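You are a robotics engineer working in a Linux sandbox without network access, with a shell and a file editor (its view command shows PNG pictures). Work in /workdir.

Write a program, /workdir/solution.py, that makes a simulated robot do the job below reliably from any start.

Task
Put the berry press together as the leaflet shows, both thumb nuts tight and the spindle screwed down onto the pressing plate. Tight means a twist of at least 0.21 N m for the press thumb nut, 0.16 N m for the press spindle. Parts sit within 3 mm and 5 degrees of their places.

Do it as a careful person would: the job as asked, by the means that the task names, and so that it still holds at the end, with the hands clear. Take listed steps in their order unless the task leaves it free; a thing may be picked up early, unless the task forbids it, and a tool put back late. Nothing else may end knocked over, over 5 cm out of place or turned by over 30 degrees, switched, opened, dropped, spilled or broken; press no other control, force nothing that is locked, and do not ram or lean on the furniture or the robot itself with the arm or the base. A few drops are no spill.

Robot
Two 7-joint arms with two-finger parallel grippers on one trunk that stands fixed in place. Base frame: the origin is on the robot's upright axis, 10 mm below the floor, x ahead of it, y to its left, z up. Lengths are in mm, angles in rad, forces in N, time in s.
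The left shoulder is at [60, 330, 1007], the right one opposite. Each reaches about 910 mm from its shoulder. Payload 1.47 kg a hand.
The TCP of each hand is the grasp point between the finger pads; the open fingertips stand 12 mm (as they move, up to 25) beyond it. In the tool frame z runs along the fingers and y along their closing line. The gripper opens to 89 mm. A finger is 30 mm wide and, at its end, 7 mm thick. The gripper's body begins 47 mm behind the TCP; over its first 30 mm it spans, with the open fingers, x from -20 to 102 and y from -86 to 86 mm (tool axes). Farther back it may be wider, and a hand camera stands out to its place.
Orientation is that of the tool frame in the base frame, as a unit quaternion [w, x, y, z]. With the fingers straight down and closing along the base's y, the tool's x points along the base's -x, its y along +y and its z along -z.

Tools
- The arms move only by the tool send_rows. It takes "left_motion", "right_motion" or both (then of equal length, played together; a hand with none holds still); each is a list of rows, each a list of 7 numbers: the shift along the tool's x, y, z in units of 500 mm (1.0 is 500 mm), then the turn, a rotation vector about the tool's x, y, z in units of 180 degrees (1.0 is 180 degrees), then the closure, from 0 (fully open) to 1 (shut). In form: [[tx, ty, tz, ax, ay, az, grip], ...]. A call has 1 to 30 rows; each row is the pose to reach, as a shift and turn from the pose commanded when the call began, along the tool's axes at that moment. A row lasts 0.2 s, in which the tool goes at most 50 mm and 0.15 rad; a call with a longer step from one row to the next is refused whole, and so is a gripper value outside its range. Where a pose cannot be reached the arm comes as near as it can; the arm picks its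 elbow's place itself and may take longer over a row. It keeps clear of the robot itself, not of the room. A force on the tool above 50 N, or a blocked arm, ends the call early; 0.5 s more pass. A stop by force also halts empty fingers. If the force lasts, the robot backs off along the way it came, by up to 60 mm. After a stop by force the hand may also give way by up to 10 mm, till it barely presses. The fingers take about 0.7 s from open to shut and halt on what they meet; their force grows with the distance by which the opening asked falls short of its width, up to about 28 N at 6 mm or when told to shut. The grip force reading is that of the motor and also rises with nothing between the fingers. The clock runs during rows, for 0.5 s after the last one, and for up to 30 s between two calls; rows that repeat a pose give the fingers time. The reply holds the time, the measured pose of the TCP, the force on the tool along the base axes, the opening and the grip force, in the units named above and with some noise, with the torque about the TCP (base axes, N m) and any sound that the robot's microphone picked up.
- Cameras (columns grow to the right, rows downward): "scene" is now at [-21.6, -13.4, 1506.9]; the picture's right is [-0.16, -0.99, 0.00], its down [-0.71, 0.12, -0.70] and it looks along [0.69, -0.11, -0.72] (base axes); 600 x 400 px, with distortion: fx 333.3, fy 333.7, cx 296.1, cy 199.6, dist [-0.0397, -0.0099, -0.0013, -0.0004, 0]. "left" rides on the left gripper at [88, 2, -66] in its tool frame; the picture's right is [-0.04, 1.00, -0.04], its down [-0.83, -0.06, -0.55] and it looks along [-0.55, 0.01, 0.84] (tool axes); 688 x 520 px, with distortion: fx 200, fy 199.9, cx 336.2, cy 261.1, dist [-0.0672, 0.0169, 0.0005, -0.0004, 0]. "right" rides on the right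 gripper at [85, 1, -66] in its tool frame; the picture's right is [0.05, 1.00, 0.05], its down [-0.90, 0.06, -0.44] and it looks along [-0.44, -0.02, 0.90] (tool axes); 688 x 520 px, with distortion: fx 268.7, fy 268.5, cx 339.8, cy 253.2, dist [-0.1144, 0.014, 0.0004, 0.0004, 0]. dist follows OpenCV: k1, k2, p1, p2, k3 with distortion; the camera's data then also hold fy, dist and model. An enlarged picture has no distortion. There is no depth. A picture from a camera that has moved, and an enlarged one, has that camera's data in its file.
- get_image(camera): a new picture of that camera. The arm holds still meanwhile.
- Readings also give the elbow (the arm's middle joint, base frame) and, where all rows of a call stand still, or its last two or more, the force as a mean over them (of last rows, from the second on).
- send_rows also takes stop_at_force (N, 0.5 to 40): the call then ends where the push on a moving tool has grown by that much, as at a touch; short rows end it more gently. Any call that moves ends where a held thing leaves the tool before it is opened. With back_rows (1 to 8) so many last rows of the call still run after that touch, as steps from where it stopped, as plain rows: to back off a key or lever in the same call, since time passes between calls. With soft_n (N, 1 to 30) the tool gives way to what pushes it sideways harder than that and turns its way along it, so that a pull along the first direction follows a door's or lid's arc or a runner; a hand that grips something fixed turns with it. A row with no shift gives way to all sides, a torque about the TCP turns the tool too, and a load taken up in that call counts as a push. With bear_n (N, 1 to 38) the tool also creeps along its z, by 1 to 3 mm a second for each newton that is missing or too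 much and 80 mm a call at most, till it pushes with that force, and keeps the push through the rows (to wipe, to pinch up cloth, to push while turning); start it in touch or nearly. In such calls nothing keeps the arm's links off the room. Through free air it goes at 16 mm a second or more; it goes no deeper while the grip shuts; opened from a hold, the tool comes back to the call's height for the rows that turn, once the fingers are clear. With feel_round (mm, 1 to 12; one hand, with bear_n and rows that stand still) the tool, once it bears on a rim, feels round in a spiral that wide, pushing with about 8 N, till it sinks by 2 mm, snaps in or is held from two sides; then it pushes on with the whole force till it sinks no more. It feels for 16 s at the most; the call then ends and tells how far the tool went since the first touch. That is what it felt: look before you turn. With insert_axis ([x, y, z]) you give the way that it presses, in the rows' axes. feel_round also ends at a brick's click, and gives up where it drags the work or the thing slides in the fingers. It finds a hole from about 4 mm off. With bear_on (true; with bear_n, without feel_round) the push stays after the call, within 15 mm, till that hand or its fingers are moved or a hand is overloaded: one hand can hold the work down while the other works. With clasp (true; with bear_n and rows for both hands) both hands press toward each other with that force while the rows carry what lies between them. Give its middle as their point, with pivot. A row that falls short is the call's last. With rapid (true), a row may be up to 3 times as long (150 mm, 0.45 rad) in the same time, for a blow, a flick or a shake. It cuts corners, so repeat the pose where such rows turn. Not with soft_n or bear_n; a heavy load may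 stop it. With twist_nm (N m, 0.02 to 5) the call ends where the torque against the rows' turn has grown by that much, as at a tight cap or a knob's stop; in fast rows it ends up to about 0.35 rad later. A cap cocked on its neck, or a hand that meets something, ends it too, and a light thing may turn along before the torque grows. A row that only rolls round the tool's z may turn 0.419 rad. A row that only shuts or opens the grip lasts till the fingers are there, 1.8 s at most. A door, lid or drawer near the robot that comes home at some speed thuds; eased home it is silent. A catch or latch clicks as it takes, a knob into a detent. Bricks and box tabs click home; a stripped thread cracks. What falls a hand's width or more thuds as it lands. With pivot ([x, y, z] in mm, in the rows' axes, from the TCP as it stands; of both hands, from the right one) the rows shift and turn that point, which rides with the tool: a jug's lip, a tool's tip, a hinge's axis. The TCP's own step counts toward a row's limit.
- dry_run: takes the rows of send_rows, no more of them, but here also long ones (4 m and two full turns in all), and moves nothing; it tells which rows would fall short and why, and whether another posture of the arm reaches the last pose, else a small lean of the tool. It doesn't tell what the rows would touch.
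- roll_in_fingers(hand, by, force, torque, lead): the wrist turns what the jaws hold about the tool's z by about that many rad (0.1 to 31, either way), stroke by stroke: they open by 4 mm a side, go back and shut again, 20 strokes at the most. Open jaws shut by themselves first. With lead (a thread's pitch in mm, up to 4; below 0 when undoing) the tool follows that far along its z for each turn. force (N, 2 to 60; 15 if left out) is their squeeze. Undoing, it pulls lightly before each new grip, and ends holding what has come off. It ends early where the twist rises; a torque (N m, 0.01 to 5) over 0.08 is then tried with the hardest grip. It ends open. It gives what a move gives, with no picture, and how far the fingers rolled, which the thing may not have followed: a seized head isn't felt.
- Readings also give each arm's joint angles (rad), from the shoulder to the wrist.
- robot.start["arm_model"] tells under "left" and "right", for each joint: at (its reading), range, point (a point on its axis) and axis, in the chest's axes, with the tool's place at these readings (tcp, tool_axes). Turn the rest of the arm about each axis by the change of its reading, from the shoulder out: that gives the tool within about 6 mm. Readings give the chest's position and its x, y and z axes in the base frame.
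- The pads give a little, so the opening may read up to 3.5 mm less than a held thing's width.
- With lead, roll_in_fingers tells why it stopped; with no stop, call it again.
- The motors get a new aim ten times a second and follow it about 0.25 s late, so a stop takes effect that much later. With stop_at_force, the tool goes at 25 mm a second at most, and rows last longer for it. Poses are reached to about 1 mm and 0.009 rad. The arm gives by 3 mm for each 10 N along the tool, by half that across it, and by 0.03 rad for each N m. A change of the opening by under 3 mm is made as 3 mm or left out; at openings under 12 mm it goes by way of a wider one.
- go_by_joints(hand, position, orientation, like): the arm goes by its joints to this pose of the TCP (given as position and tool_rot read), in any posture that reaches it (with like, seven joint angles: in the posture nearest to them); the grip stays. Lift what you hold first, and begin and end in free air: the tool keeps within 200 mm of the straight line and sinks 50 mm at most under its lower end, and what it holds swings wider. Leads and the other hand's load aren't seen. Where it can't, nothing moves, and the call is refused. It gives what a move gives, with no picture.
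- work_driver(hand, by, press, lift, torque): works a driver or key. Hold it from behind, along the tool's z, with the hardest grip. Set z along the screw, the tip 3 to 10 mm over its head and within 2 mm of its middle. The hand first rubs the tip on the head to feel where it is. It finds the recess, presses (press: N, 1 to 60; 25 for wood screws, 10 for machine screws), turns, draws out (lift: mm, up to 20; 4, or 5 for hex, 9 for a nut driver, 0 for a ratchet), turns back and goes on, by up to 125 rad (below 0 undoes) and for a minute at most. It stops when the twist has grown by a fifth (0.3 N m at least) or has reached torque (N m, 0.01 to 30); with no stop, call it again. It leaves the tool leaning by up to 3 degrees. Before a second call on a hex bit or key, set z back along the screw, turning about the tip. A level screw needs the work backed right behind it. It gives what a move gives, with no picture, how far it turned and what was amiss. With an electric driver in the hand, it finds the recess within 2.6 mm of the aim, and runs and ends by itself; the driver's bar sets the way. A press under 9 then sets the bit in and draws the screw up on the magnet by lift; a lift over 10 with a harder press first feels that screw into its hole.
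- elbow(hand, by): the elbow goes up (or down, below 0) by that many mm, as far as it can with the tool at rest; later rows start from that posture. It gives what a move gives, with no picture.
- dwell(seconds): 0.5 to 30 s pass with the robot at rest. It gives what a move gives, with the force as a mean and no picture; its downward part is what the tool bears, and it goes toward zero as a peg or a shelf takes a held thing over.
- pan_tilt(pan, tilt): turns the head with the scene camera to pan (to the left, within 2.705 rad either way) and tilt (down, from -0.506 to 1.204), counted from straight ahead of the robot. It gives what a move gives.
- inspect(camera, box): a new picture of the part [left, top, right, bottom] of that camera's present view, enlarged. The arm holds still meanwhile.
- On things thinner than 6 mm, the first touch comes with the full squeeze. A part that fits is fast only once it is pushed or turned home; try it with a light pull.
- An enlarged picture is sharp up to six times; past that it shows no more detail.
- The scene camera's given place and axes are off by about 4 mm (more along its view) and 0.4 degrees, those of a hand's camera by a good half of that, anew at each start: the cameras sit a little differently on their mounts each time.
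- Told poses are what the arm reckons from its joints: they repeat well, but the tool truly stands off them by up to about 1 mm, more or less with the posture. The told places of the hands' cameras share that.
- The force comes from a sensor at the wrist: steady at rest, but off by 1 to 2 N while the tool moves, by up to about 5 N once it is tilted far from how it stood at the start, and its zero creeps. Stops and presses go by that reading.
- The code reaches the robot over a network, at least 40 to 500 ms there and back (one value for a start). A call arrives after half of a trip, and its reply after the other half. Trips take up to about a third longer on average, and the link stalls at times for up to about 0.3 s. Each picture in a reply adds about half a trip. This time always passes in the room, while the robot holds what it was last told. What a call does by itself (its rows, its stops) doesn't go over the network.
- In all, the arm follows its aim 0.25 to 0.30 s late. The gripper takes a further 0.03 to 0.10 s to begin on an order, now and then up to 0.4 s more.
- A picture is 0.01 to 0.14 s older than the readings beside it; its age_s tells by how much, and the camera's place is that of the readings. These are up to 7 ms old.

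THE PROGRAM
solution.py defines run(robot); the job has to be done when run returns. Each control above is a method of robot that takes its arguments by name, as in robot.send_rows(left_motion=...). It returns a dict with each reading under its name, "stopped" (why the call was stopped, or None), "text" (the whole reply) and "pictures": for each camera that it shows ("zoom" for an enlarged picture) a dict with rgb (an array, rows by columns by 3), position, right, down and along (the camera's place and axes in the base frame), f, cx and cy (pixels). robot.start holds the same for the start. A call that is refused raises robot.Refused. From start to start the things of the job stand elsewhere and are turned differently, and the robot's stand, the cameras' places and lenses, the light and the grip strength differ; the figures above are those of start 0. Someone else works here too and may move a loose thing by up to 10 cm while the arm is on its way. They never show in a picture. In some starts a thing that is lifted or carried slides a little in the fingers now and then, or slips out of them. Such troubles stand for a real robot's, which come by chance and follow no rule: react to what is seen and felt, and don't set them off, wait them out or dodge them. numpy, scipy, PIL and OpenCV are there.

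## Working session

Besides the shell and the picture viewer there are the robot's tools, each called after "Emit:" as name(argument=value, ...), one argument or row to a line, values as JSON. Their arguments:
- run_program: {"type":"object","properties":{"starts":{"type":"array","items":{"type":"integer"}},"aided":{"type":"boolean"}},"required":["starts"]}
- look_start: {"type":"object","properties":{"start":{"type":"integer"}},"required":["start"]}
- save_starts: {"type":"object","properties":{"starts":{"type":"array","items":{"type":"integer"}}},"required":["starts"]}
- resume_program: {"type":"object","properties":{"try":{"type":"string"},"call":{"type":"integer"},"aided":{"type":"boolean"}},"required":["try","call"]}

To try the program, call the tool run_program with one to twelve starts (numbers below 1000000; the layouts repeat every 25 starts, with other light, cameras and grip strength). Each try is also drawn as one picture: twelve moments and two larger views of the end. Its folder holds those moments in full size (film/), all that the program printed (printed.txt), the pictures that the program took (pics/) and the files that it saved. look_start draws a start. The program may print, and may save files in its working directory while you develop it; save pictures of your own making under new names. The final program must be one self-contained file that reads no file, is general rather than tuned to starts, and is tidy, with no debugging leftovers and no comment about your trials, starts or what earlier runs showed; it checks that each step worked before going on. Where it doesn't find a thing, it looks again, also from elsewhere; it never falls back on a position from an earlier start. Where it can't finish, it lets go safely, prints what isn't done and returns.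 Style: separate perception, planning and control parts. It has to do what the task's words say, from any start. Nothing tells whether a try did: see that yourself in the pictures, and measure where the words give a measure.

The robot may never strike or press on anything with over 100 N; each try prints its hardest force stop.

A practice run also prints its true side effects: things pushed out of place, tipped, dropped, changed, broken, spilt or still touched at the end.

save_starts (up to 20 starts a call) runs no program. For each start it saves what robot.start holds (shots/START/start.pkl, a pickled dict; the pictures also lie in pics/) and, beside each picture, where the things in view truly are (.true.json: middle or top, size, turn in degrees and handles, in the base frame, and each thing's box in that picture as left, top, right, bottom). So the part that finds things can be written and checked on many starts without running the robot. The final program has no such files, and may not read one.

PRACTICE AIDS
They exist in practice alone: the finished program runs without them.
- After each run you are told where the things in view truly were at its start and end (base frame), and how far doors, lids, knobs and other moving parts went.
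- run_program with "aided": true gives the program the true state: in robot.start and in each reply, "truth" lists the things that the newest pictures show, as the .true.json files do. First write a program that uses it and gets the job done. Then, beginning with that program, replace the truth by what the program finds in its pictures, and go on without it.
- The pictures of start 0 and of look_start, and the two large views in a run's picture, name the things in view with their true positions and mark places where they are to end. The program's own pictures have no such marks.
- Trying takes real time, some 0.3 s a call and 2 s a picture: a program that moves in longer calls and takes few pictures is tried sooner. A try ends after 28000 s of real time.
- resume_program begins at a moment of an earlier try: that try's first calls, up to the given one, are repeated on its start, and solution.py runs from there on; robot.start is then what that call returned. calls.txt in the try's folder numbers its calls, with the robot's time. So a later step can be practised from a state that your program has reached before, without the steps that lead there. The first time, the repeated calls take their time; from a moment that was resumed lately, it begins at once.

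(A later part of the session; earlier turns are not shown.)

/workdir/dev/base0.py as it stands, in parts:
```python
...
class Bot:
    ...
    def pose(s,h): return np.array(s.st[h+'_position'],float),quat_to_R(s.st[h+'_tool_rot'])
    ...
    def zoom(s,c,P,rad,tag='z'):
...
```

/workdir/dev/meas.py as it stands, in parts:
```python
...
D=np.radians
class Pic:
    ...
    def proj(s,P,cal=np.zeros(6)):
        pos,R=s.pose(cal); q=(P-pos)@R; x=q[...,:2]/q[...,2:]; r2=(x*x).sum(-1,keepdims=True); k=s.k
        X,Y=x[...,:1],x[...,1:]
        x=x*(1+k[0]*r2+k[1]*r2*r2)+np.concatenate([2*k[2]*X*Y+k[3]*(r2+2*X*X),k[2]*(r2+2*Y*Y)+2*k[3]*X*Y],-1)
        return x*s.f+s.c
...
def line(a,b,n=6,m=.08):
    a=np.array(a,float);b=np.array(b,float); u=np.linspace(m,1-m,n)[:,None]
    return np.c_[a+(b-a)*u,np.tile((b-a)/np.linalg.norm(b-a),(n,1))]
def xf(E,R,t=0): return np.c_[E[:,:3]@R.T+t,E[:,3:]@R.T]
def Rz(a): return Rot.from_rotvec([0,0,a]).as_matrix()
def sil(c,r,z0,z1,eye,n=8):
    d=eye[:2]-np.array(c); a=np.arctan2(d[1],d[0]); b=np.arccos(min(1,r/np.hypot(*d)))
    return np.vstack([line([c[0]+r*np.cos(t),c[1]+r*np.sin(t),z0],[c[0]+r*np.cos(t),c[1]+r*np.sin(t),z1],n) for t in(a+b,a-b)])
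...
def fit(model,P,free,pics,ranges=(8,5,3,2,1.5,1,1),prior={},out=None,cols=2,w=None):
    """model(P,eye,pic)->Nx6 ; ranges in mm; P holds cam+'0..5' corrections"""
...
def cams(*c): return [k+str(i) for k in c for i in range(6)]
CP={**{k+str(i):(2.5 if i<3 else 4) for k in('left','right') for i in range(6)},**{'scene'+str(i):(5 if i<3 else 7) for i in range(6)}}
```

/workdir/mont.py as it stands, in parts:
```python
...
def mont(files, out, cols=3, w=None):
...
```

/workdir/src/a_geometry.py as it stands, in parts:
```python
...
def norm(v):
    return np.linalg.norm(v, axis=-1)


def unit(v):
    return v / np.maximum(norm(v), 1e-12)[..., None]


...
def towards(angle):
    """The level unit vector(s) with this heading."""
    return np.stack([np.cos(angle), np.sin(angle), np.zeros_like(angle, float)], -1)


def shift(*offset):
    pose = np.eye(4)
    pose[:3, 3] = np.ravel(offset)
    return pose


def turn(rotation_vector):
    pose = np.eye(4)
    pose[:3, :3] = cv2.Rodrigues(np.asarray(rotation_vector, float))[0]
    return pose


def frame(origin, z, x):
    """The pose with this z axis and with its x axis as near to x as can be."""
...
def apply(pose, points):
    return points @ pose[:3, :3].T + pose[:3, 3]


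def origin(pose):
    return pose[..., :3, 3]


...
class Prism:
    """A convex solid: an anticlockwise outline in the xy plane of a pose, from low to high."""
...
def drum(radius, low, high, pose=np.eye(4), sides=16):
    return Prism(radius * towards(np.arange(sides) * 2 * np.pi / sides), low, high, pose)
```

View /workdir/v/a.png

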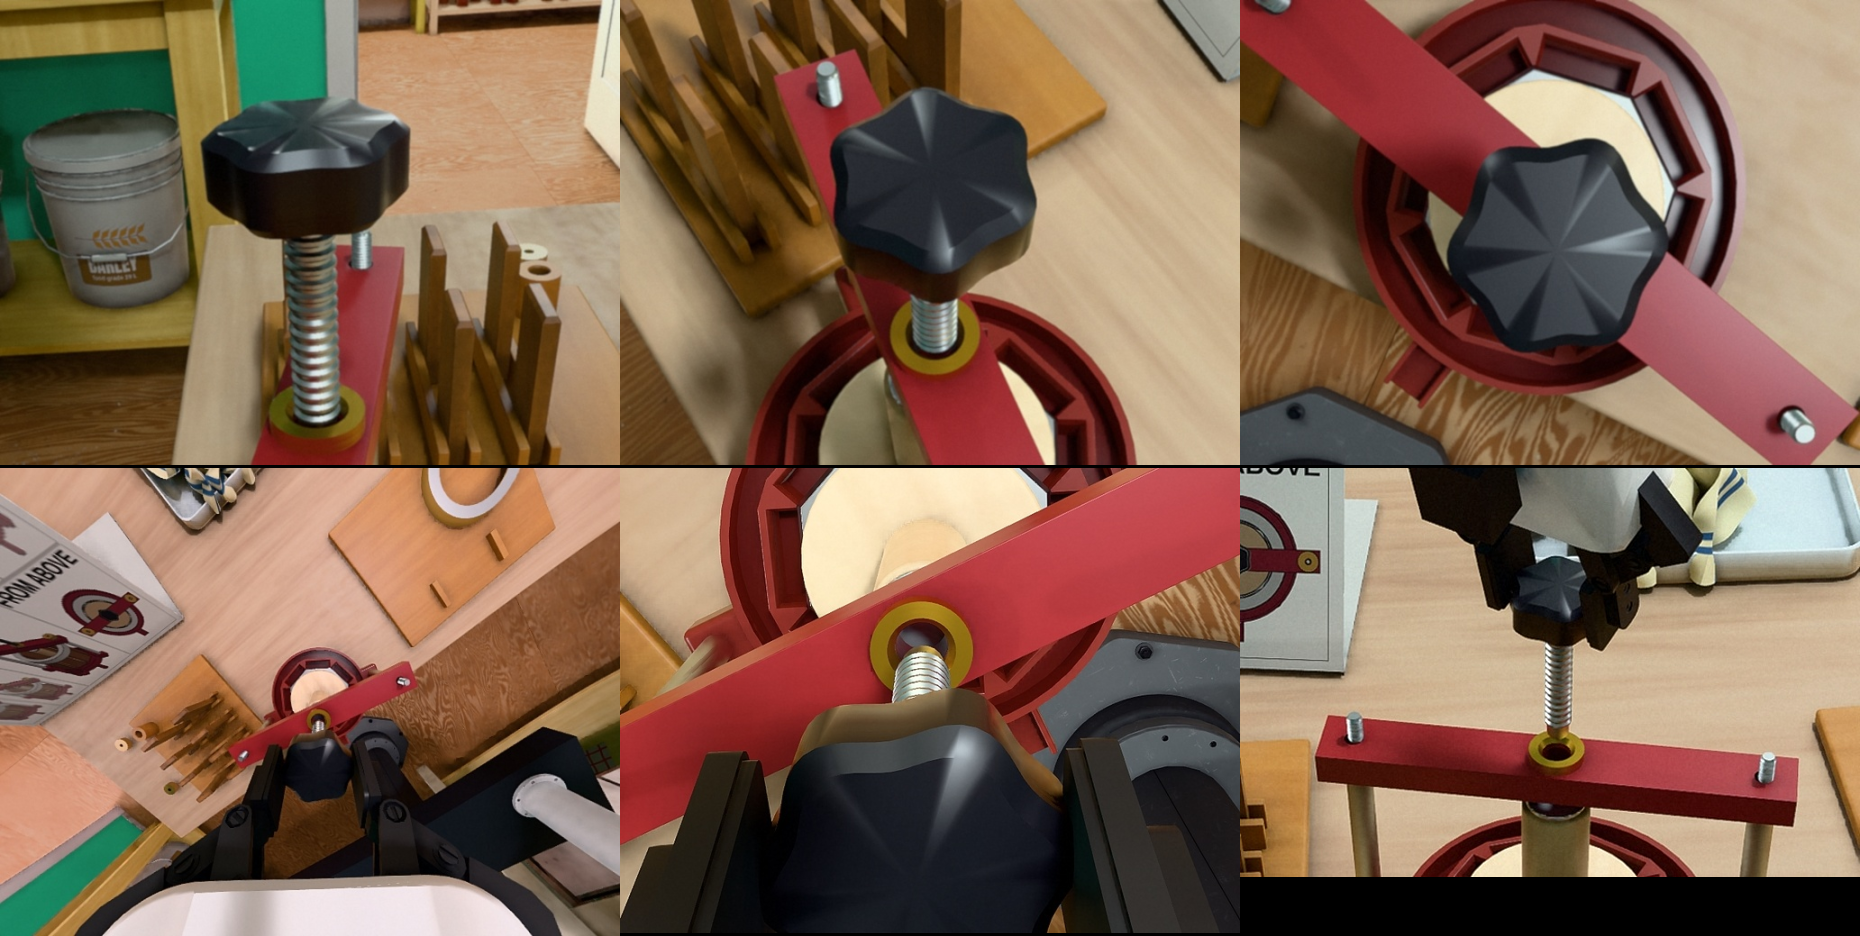

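```bash
cd /workdir && df -h . | tail -1; du -sh runs; ls runs/016_start9/pics | head -6; python3 -c "import cv2;print(cv2.__version__, hasattr(cv2,'createLineSegmentDetector'))"
cd dev && cat > m6.py <<'EOF'
from meas import *
import json
pics=[Pic(f,.5) for f in sorted(glob.glob('../runs/016_start9/*spon_right*.pkl'))]
for p in pics:
    t,R=p.d['pose']['right']; print((R.T@p.R)[:,2].round(3),p.f,p.c,p.rgb.shape)
def lobes(P,f,z,n=48):
    a=np.arange(n+1)*2*np.pi/n; g=lambda a:np.c_[(P['k']+P['amp']*np.cos(6*a))[:,None]*f*np.c_[np.cos(a),np.sin(a)],0*a+z]
    q=g(a); t=g(a+.001)-q; return np.c_[q,t/np.linalg.norm(t,axis=1,keepdims=True)]
def sp(P,eye,p):
    R=Rz(D(P['roll'])); t=np.array([P['x'],P['y'],P['z']]); e=Rz(D(33)).T@(eye-[607,-50,914])
    m=lobes(dict(k=1,amp=0),1,0)[:,:2]@e[:2]>.3*np.hypot(*e[:2])
    E=[sil((0,0),P['r'],14,40,e,10),lobes(P,P['f'],P['z2']),lobes(P,1,P['z1'])]+([lobes(P,1,P['z0'])[m]] if p is not pics[2] else [])
    return xf(np.vstack(E[p is pics[2]:]),R,t)
P=dict(x=607,y=-50,z=914,roll=33,k=20.8,amp=1.6,r=5.6,f=.88,z0=69,z1=83,z2=86)
P=fit(sp,P,['x','y','z','roll']+cams('right'),pics,ranges=(4,3,2,1.5),prior=CP); P0=dict(P)
P=fit(sp,P,[k for k in P if k!='z'],pics,ranges=(2,1.5,1.5,1,1),prior=dict(CP,f=.05),out='../v/a.png',cols=3,w=600); print(P['z'])
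import sys; sys.path.insert(0,'..'); from mont import mont
ims=[]
for s in range(12):
    st=pickle.load(open(f'../shots/{s}/start.pkl','rb')); p=st['pictures']['scene']; pickle.dump(dict(cam='scene',pic=p),open('/tmp/p.pkl','wb')); p=Pic('/tmp/p.pkl',.5)
    T=json.load(open(f'../shots/{s}/pics/000_scene.true.json'))['things']; S=sorted([t for t in T if t['name']=='basket stave'],key=lambda t:t['centre'][0])[-2:]
    c=np.mean([t['centre'] for t in S],0); c[2]=S[0]['foot_top_z'][0]-12; R=Rz(D(S[1]['yaw']%180-90))
    y,x=np.meshgrid(np.arange(400,-500,-2.),np.arange(400,-300,-2.)); uv=p.proj(c+np.stack([x,y,0*x],-1)@R.T).astype(np.float32)
    im=cv2.remap(p.rgb[...,::-1],uv[...,0],uv[...,1],cv2.INTER_CUBIC)
    for g in (100,200,-200): cv2.line(im,(0,(400-g)//2),(999,(400-g)//2),(0,255,0),1)
    ims.append(im)
mont(ims,'../v/b.png',4)
cv2.imwrite('../v/a.png',np.vstack([cv2.imread('../v/a.png'),cv2.imread('../v/b.png')]))
EOF
python3 m6.py
```

```text
/dev/vda        252G  1.9G   80G   3% /
471M	runs
072_scene.json
072_scene.png
076_left.json
076_left.png
082_left.json
082_left.png
4.12.0 True
[-0.49  -0.037  0.871] [939.8 939.8] [309.4 421.5] (516, 688, 3)
[-0.488 -0.037  0.872] [969.1 969.1] [308.1 464. ] (516, 688, 3)
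[-0.491 -0.036  0.871] [975. 975.] [312.3 522.1] (516, 688, 3)
inl 0.227 med 2.096 x=609.11(0.8) y=-51.58(0.4) z=914.56(0.6) roll=34.62(0.5) right0=2.56(0.8) right1=-1.45(0.6) right2=3.27(0.8) right3=1.30(3.1) right4=0.14(2.7) right5=1.61(3.0)
inl 0.347 med 1.134 x=610.38(0.5) y=-51.76(0.3) roll=35.02(0.7) k=20.83(0.3) amp=0.87 r=6.16 f=0.89 z0=70.06(0.4) z1=83.89(0.4) z2=87.32(0.4) right0=3.73(0.5) right1=-1.82(0.8) right2=3.17(2.4) right3=3.81(2.6) right4=-2.19(2.2) right5=1.64(2.4)
914.5627259195616
```

View /workdir/v/a.png

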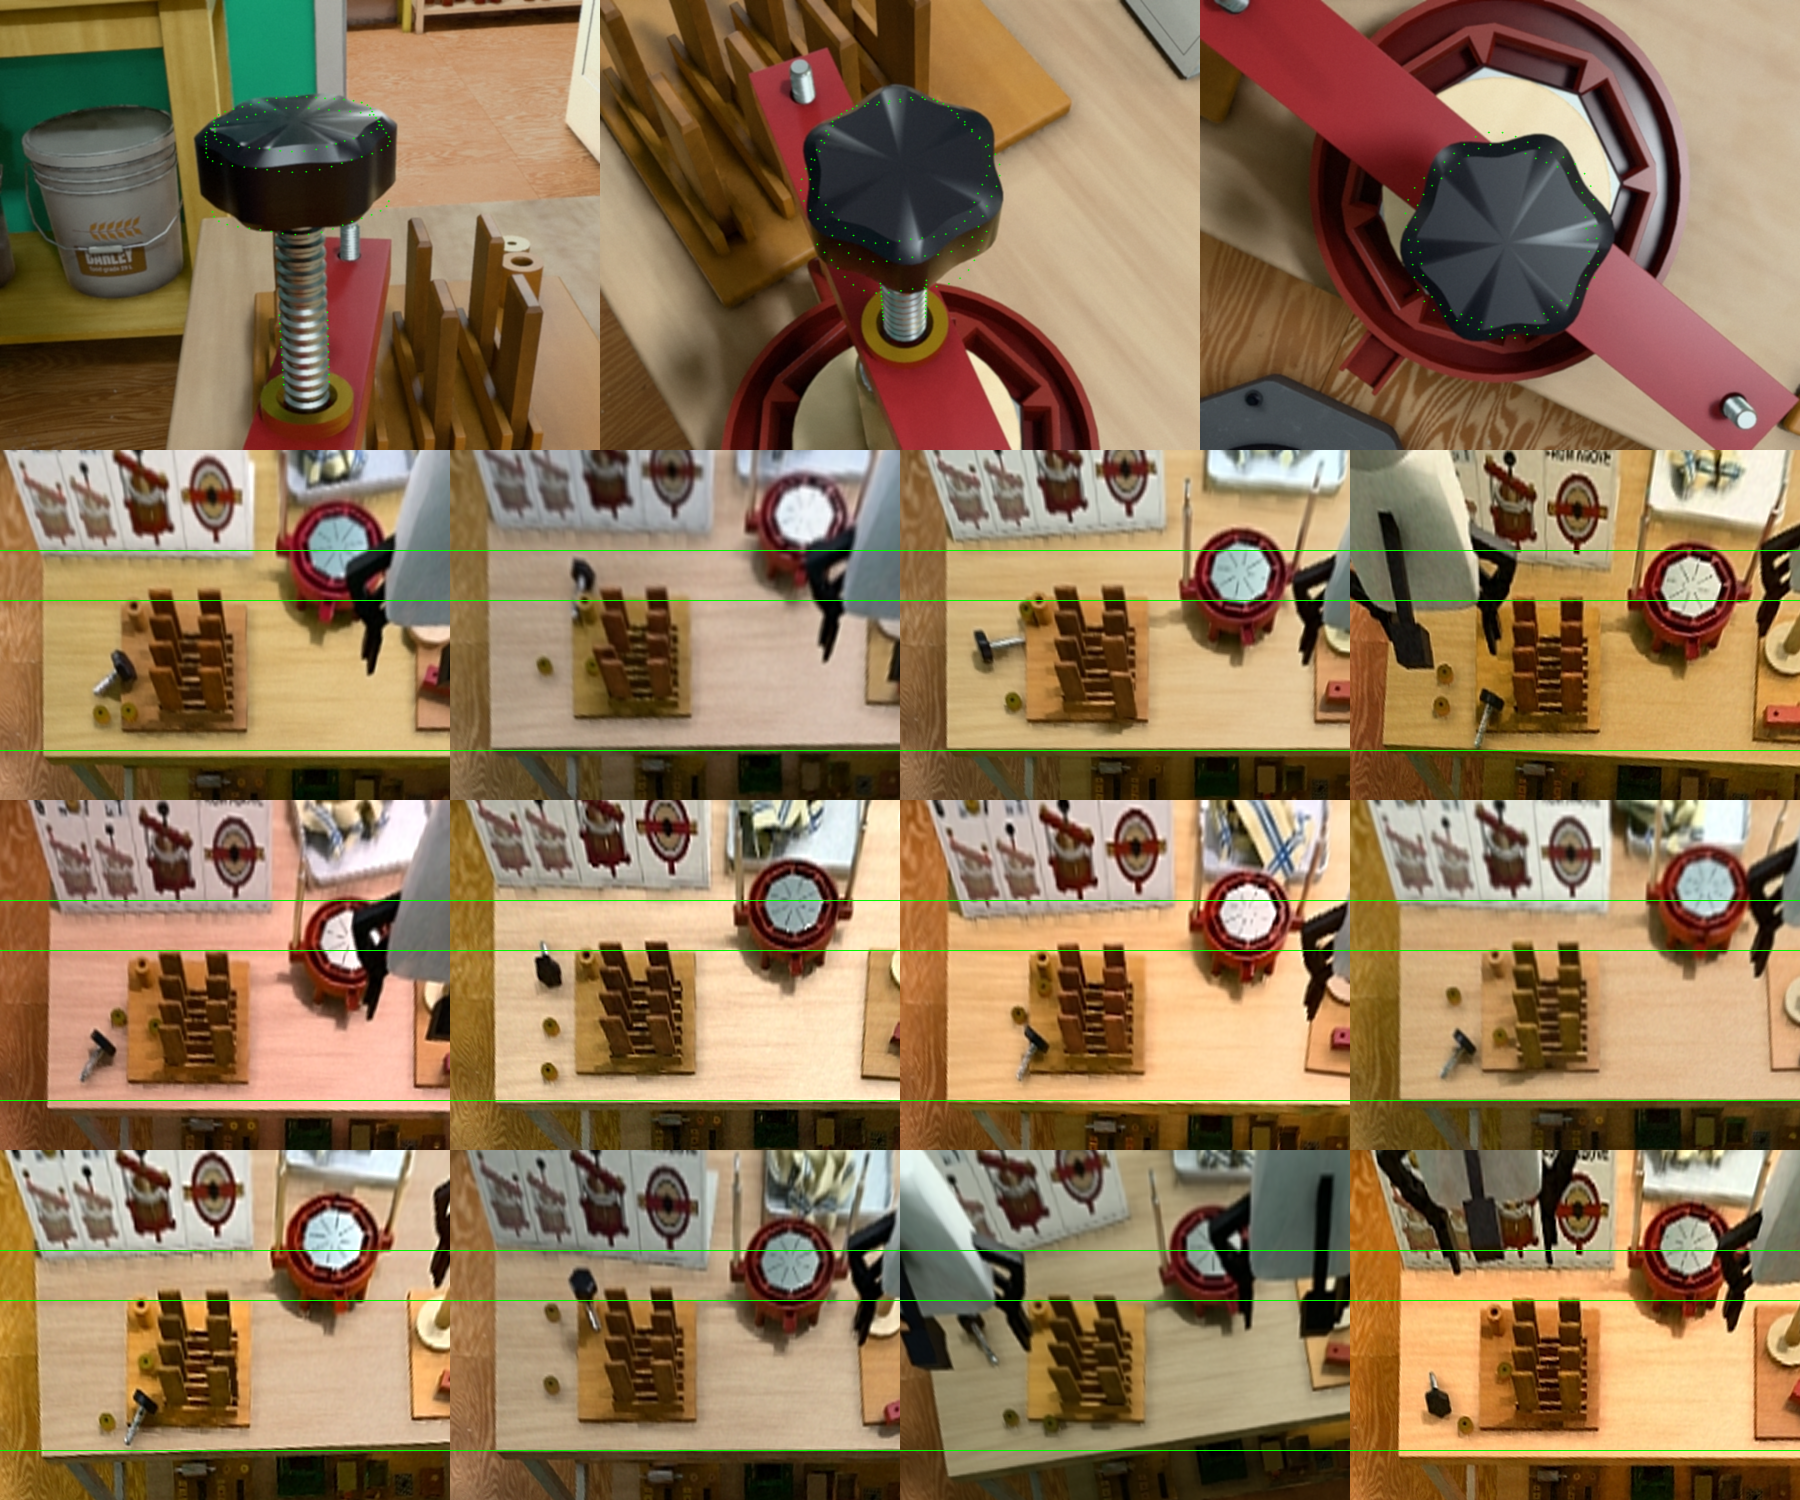

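```bash
cd /workdir/dev && python3 - <<'EOF'
s=open('m6.py').read(); s=s[:s.index('import sys')].replace('D(33)','D(3)').replace('roll=33','roll=3')
exec(s)
from scipy.optimize import least_squares
P0=pickle.load(open('P0.pkl','rb')); p=Pic('../runs/013_start0/010_v_scene.pkl',.5); cal=np.array([P0['scene%d'%i] for i in range(6)])
def cs(v):
    x,y,a,w,h,l=v; return np.array([[0,w,0],[0,-w,0],[h*np.sin(l),-w,h*np.cos(l)],[h*np.sin(l),w,h*np.cos(l)]])@Rz(a).T+[x,y,752]
r=least_squares(lambda v:(p.proj(cs(v),cal)-[[111,175],[240,164],[229,73],[97,82]]).ravel(),[920,250,0,210,300,.3]); print(r.x.round(2),r.fun.round(1))
def lf(P,eye,p):
    q=cs([P['x'],P['y'],P['a']/100,P['w'],P['h'],P['l']/100]); return np.vstack([line(q[k],q[k-1],30) for k in range(4)])
C={k:v for k,v in P0.items() if k[:-1] in('left','right','scene')}
P=fit(lf,dict(C,**dict(zip('xyawhl',r.x*[1,1,100,1,1,100]))),list('xyawhl'),[p,Pic('../runs/010_start0/008_side_right.pkl',.5),Pic('../runs/004_start0/024_rack_left.pkl',.5)],ranges=(8,6,4,3,2,2))
EOF
cd .. && cat > src/b_shapes.py <<'EOF'


# ======================================================================================
# The shapes of the things, at their nominal size
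# ======================================================================================

BOARD_TOP, RAIL_TOP, SOCKET_TOP = 12.0, 34.0, 47.0
GROOVES, SOCKET = (0.0, 45.0, 90.0, 135.0), (181.0, 112.5)
SLOT_RADIUS, SLOT_FLOOR, PAN_FLOOR = 59.7, 42.7, 61.6
POST_RADIUS, POST_SHOULDER, POST_TOP = 105.0, 169.2, 202.5
SLOT_ANGLES = (22.5 + 45 * np.arange(8)) * DEG
STAVE_LENGTH, HOOP_HEIGHT, HOOP_DEPTH = 100.0, 19.3, 16.0
BEAM_HEIGHT, BUSH_TOP, NUT_HEIGHT, PLATE_HEIGHT = 18.0, 24.0, 16.0, 100.3
KNOB_FOOT, KNOB_TOP, KNOB_RADIUS = 75.0, 95.0, 24.0


def line(a, b, step=6.0):
    """Samples (point, direction) of a straight edge."""
    a, b = np.array(a, float), np.array(b, float)
    count = max(1, round(norm(b - a) / step))
    points = a + (b - a) * ((np.arange(count) + 0.5) / count)[:, None]
    return np.hstack([points, np.tile(unit(b - a), (count, 1))])


def loop(outline, z, step=6.0):
    corners = [(x, y, z) for x, y, *_ in outline]
    return np.vstack([line(a, b, step) for a, b in zip(corners, corners[1:] + corners[:1])])


def oblong(xs, ys):
    return [(xs[0], ys[0]), (xs[1], ys[0]), (xs[1], ys[1]), (xs[0], ys[1])]


def octagon(apothem):
    return apothem / np.cos(22.5 * DEG) * towards(45 * DEG * np.arange(8))


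def circle(radius, z, step=6.0, at=(0, 0)):
    out = towards(np.linspace(0, 2 * np.pi, round(2 * np.pi * radius / step), endpoint=False))
    return np.hstack([radius * out + (*at, z), np.cross(Z, out)])


class Shape:
    """A kind of thing in its own frame, whose origin is under its middle when it stands upright.

    edges are samples of its sharp edges; rods are its upright round parts, each given as
    (x, y, radius, low, high, samples), whose outline depends on where they are seen from.
    """

    def __init__(self, edges, rods, solids, step=5.0):
        self.edges, self.solids = np.vstack(edges), solids
        self.rods = np.array([(x, y, z, radius) for x, y, radius, low, high, count in rods
                              for z in np.linspace(low, high, count)]).reshape(-1, 4)
        self.skin = np.vstack([solid.skin(step) for solid in solids])
        self.bounds = np.column_stack([self.skin.min(0), self.skin.max(0)])
        self.middle = self.bounds.mean(1)
        self.radius = norm(self.skin - self.middle).max()

    def outline(self, eye):
        """The edge samples that the thing doesn't itself hide from the eye."""
        centres, radii = self.rods[:, :3], self.rods[:, 3:]
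        to_eye = (eye - centres) * (1, 1, 0)
        cosine = np.minimum(radii / norm(to_eye + 1e-9)[:, None], 1)
        front, side = unit(to_eye) * cosine, np.cross(Z, unit(to_eye)) * np.sqrt(1 - cosine**2)
        rims = np.vstack([centres + radii * (front + side), centres + radii * (front - side)])
        samples = np.vstack([self.edges, np.hstack([rims, np.tile(Z, (len(rims), 1))])])
        hidden = np.any([solid.hides(samples[:, :3], eye, -0.5) for solid in self.solids], 0)
        end_on = abs(dot(unit(eye - samples[:, :3]), samples[:, 3:])) > 0.98
        return samples[~hidden & ~end_on]


def pan_shape():
    edges = [circle(89.9, 58.5, 10), circle(85.6, 58.5, 10), loop(octagon(52.7), PAN_FLOOR),
             loop(octagon(65.3), 58.7, 18), loop(octagon(70.5), 57.7, 18)]
    for out, side in itertools.product(towards(SLOT_ANGLES), (-1.15, 1.15)):
        edges.append(line(14 * out + side * np.cross(Z, out) + PAN_FLOOR * Z,
                          42 * out + side * np.cross(Z, out) + PAN_FLOOR * Z, 9))
    rods, solids = [], [drum(90, 30, 57.5), Prism(octagon(52.7), 55, PAN_FLOOR), box((-118, -88), (-12, 12), (32, 50))]
    for y in (-POST_RADIUS, POST_RADIUS):
        edges.append(circle(2.95, POST_TOP, 2.3, (0, y)))
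        rods += [(0, y, 6.95, 75, 160, 10), (0, y, 3.8, 174, 198, 5)]
        solids += [box((-11, 11), (y * 0.84, y * 1.12), (32, 57.5)), drum(7, 55, POST_SHOULDER, shift(0, y, 0)),
                   drum(3.5, POST_SHOULDER, POST_TOP, shift(0, y, 0), 8)]
    return Shape(edges, rods, solids)


def rack_shape():
    """The board with grooves for the staves and a socket for the spindle; its origin is under the first groove."""
    board = oblong((-25, 225), (-96.5, 153))
    edges = [loop(board, BOARD_TOP - 1, 10), circle(16, SOCKET_TOP, 5, SOCKET), circle(8, SOCKET_TOP, 4, SOCKET)]
    solids = [Prism(board, 0, BOARD_TOP - 0.5), drum(16, BOARD_TOP, SOCKET_TOP, shift(*SOCKET, 0))]
    for x, side in itertools.product(GROOVES, (-9, 9)):
        rail = oblong((x + side - 3, x + side + 3), (-72, 72))
        edges.append(loop(rail, RAIL_TOP, 16))
        solids.append(Prism(rail, BOARD_TOP, RAIL_TOP))
    return Shape(edges, [], solids)


def leaflet_shape():
    lean = turn(15 * DEG * Y)
    corners = apply(lean, np.array([(0, -208, 2), (0, 208, 2), (0, 208, 295), (0, -208, 295)], float))
    edges = [line(a, b, 12) for a, b in zip(corners, np.roll(corners, -1, 0))]
    return Shape(edges, [], [box((0, 4), (-208, 208), (2, 295), lean)], 12)


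def stave_shape():
    section = oblong((-20, 20), (-5, 5))
    edges = [loop(oblong((-19.9, 19.9), (-4, 4)), z, 4) for z in (0, STAVE_LENGTH)]
    edges += [line((x, y, 5), (x, y, STAVE_LENGTH - 5), 7) for x, y in section]
    ends = Prism(oblong((-20, 20), (-4, 4)), 0, STAVE_LENGTH)
    return Shape(edges, [], [Prism(section, 3, STAVE_LENGTH - 3), ends])


def hoop_shape():
    edges = [circle(73.6, HOOP_HEIGHT, 7), circle(55.6, HOOP_HEIGHT, 7)]
    piece = np.vstack([74 * towards(np.array([-15, 0, 15]) * DEG), 57.6 * towards(np.array([15, -15]) * DEG)])
    return Shape(edges, [], [Prism(piece, 0, HOOP_HEIGHT, turn(k * 30 * DEG * Z)) for k in range(12)])


def plate_shape():
    edges = [circle(51.7, 16), circle(51.7, 2, 12), circle(15.75, PLATE_HEIGHT, 3)]
    return Shape(edges, [(0, 0, 17.8, 25, 90, 10)], [drum(52, 0, 16, sides=24), drum(18, 16, PLATE_HEIGHT - 2)])


def beam_shape():
    bar = oblong((-16, 16), (-122, 122))
    edges = [loop(bar, BEAM_HEIGHT), loop(bar, 0, 12), circle(14.1, BUSH_TOP, 4), circle(9.05, BUSH_TOP, 4)]
    edges += [circle(4.5, BEAM_HEIGHT, 2.3, (0, y)) for y in (-POST_RADIUS, POST_RADIUS)]
    return Shape(edges, [], [Prism(bar, 0, BEAM_HEIGHT), drum(14, BEAM_HEIGHT, BUSH_TOP)])


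def nut_shape():
    edges = [circle(14.9, NUT_HEIGHT, 3), circle(4.1, NUT_HEIGHT, 1.6), circle(14.9, 0.5, 6)]
    return Shape(edges, [(0, 0, 15, 4, 12, 2)], [drum(15, 0, NUT_HEIGHT)])


def spindle_shape():
    angles = np.linspace(0, 2 * np.pi, 36, endpoint=False)
    lobes = (22.3 + 1.7 * np.cos(6 * angles))[:, None] * towards(angles)
    edges = [loop(lobes, KNOB_FOOT), loop(lobes, 89), loop(0.89 * lobes, 92.5), circle(4.5, 0.5, 3)]
    rods = [(0, 0, 6.4, 14, 70, 15), (0, 0, 5.6, 3, 8, 2)] + [(x, y, 7, 78, 86, 2) for x, y, _ in 17 * towards(angles[::6])]
    knob = Prism(KNOB_RADIUS * towards(angles[::6]), KNOB_FOOT, 89)
    return Shape(edges, rods, [drum(5.6, 0, KNOB_FOOT), knob, drum(19, 89, 92.5)])


SHAPES = {"pan": pan_shape(), "rack": rack_shape(), "leaflet": leaflet_shape(), "stave": stave_shape(),
          "hoop": hoop_shape(), "plate": plate_shape(), "beam": beam_shape(), "nut": nut_shape(),
          "spindle": spindle_shape()}


class Thing:
    """A thing in the room: its kind, its pose, and its size as a share of the nominal one."""

    def __init__(self, kind, pose, size):
        self.kind, self.shape, self.pose, self.size = kind, SHAPES[kind], pose, size
        self.match = 0.0

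    def at(self, pose):
        return Thing(self.kind, pose, self.size)

    def world(self, points):
        return apply(self.pose, self.size * np.asarray(points, float))

    def local(self, points):
        return (points - origin(self.pose)) @ self.pose[:3, :3] / self.size

    def place(self, nominal):
        """The pose in the room of a pose that is given in the thing's nominal frame."""
        return self.pose @ shift(origin(nominal) * (self.size - 1)) @ nominal

    @property
    def middle(self):
        return self.world(self.shape.middle)

    @property
    def skin(self):
        return self.world(self.shape.skin)

    def outline(self, eye):
        samples = self.shape.outline(self.local(eye))
        return self.world(samples[:, :3]), samples[:, 3:] @ self.pose[:3, :3].T

    def distance(self, points):
        local = self.local(points)
        return self.size * np.min([solid.distance(local) for solid in self.shape.solids], 0)

    def hides(self, points, eye):
        hidden = norm(np.cross(self.middle - points, unit(eye - points))) < self.size * self.shape.radius
        if hidden.any():
            near, eye = self.local(points[hidden]), self.local(eye)
            hidden[hidden] = np.any([solid.hides(near, eye, -0.3) for solid in self.shape.solids], 0)
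        return hidden
EOF
```

```text
[-0.49  -0.037  0.871] [939.8 939.8] [309.4 421.5] (516, 688, 3)
[-0.488 -0.037  0.872] [969.1 969.1] [308.1 464. ] (516, 688, 3)
[-0.491 -0.036  0.871] [975. 975.] [312.3 522.1] (516, 688, 3)
inl 0.268 med 1.587 x=608.11(0.5) y=-50.63(0.3) z=915.25(0.4) roll=2.53(0.4) right0=0.76(0.7) right1=-2.94(0.5) right2=7.84(0.6) right3=-1.73(2.8) right4=-0.45(2.8) right5=1.08(2.8)
inl 0.518 med 0.659 x=608.42(0.4) y=-51.49 roll=2.81 k=21.07(0.3) amp=1.44 r=6.06 f=0.86 z0=70.99(0.3) z1=83.34(0.3) z2=86.00(0.3) right0=1.34(0.4) right1=-2.66(0.8) right2=7.85(2.4) right3=-0.09(2.1) right4=0.70(1.9) right5=1.58(2.0)
915.2508512087073
[ 9.1793e+02  2.4790e+02 -3.0000e-02  2.1941e+02  3.0938e+02  6.5000e-01] [ 0.1  0.2 -0.8 -0.2  0.7 -0.3 -0.1  0.3]
inl 0.767 med 0.241 x=918.77 y=241.28(0.4) a=-4.25 w=211.43 h=302.89(0.3) l=51.70(0.5)
```

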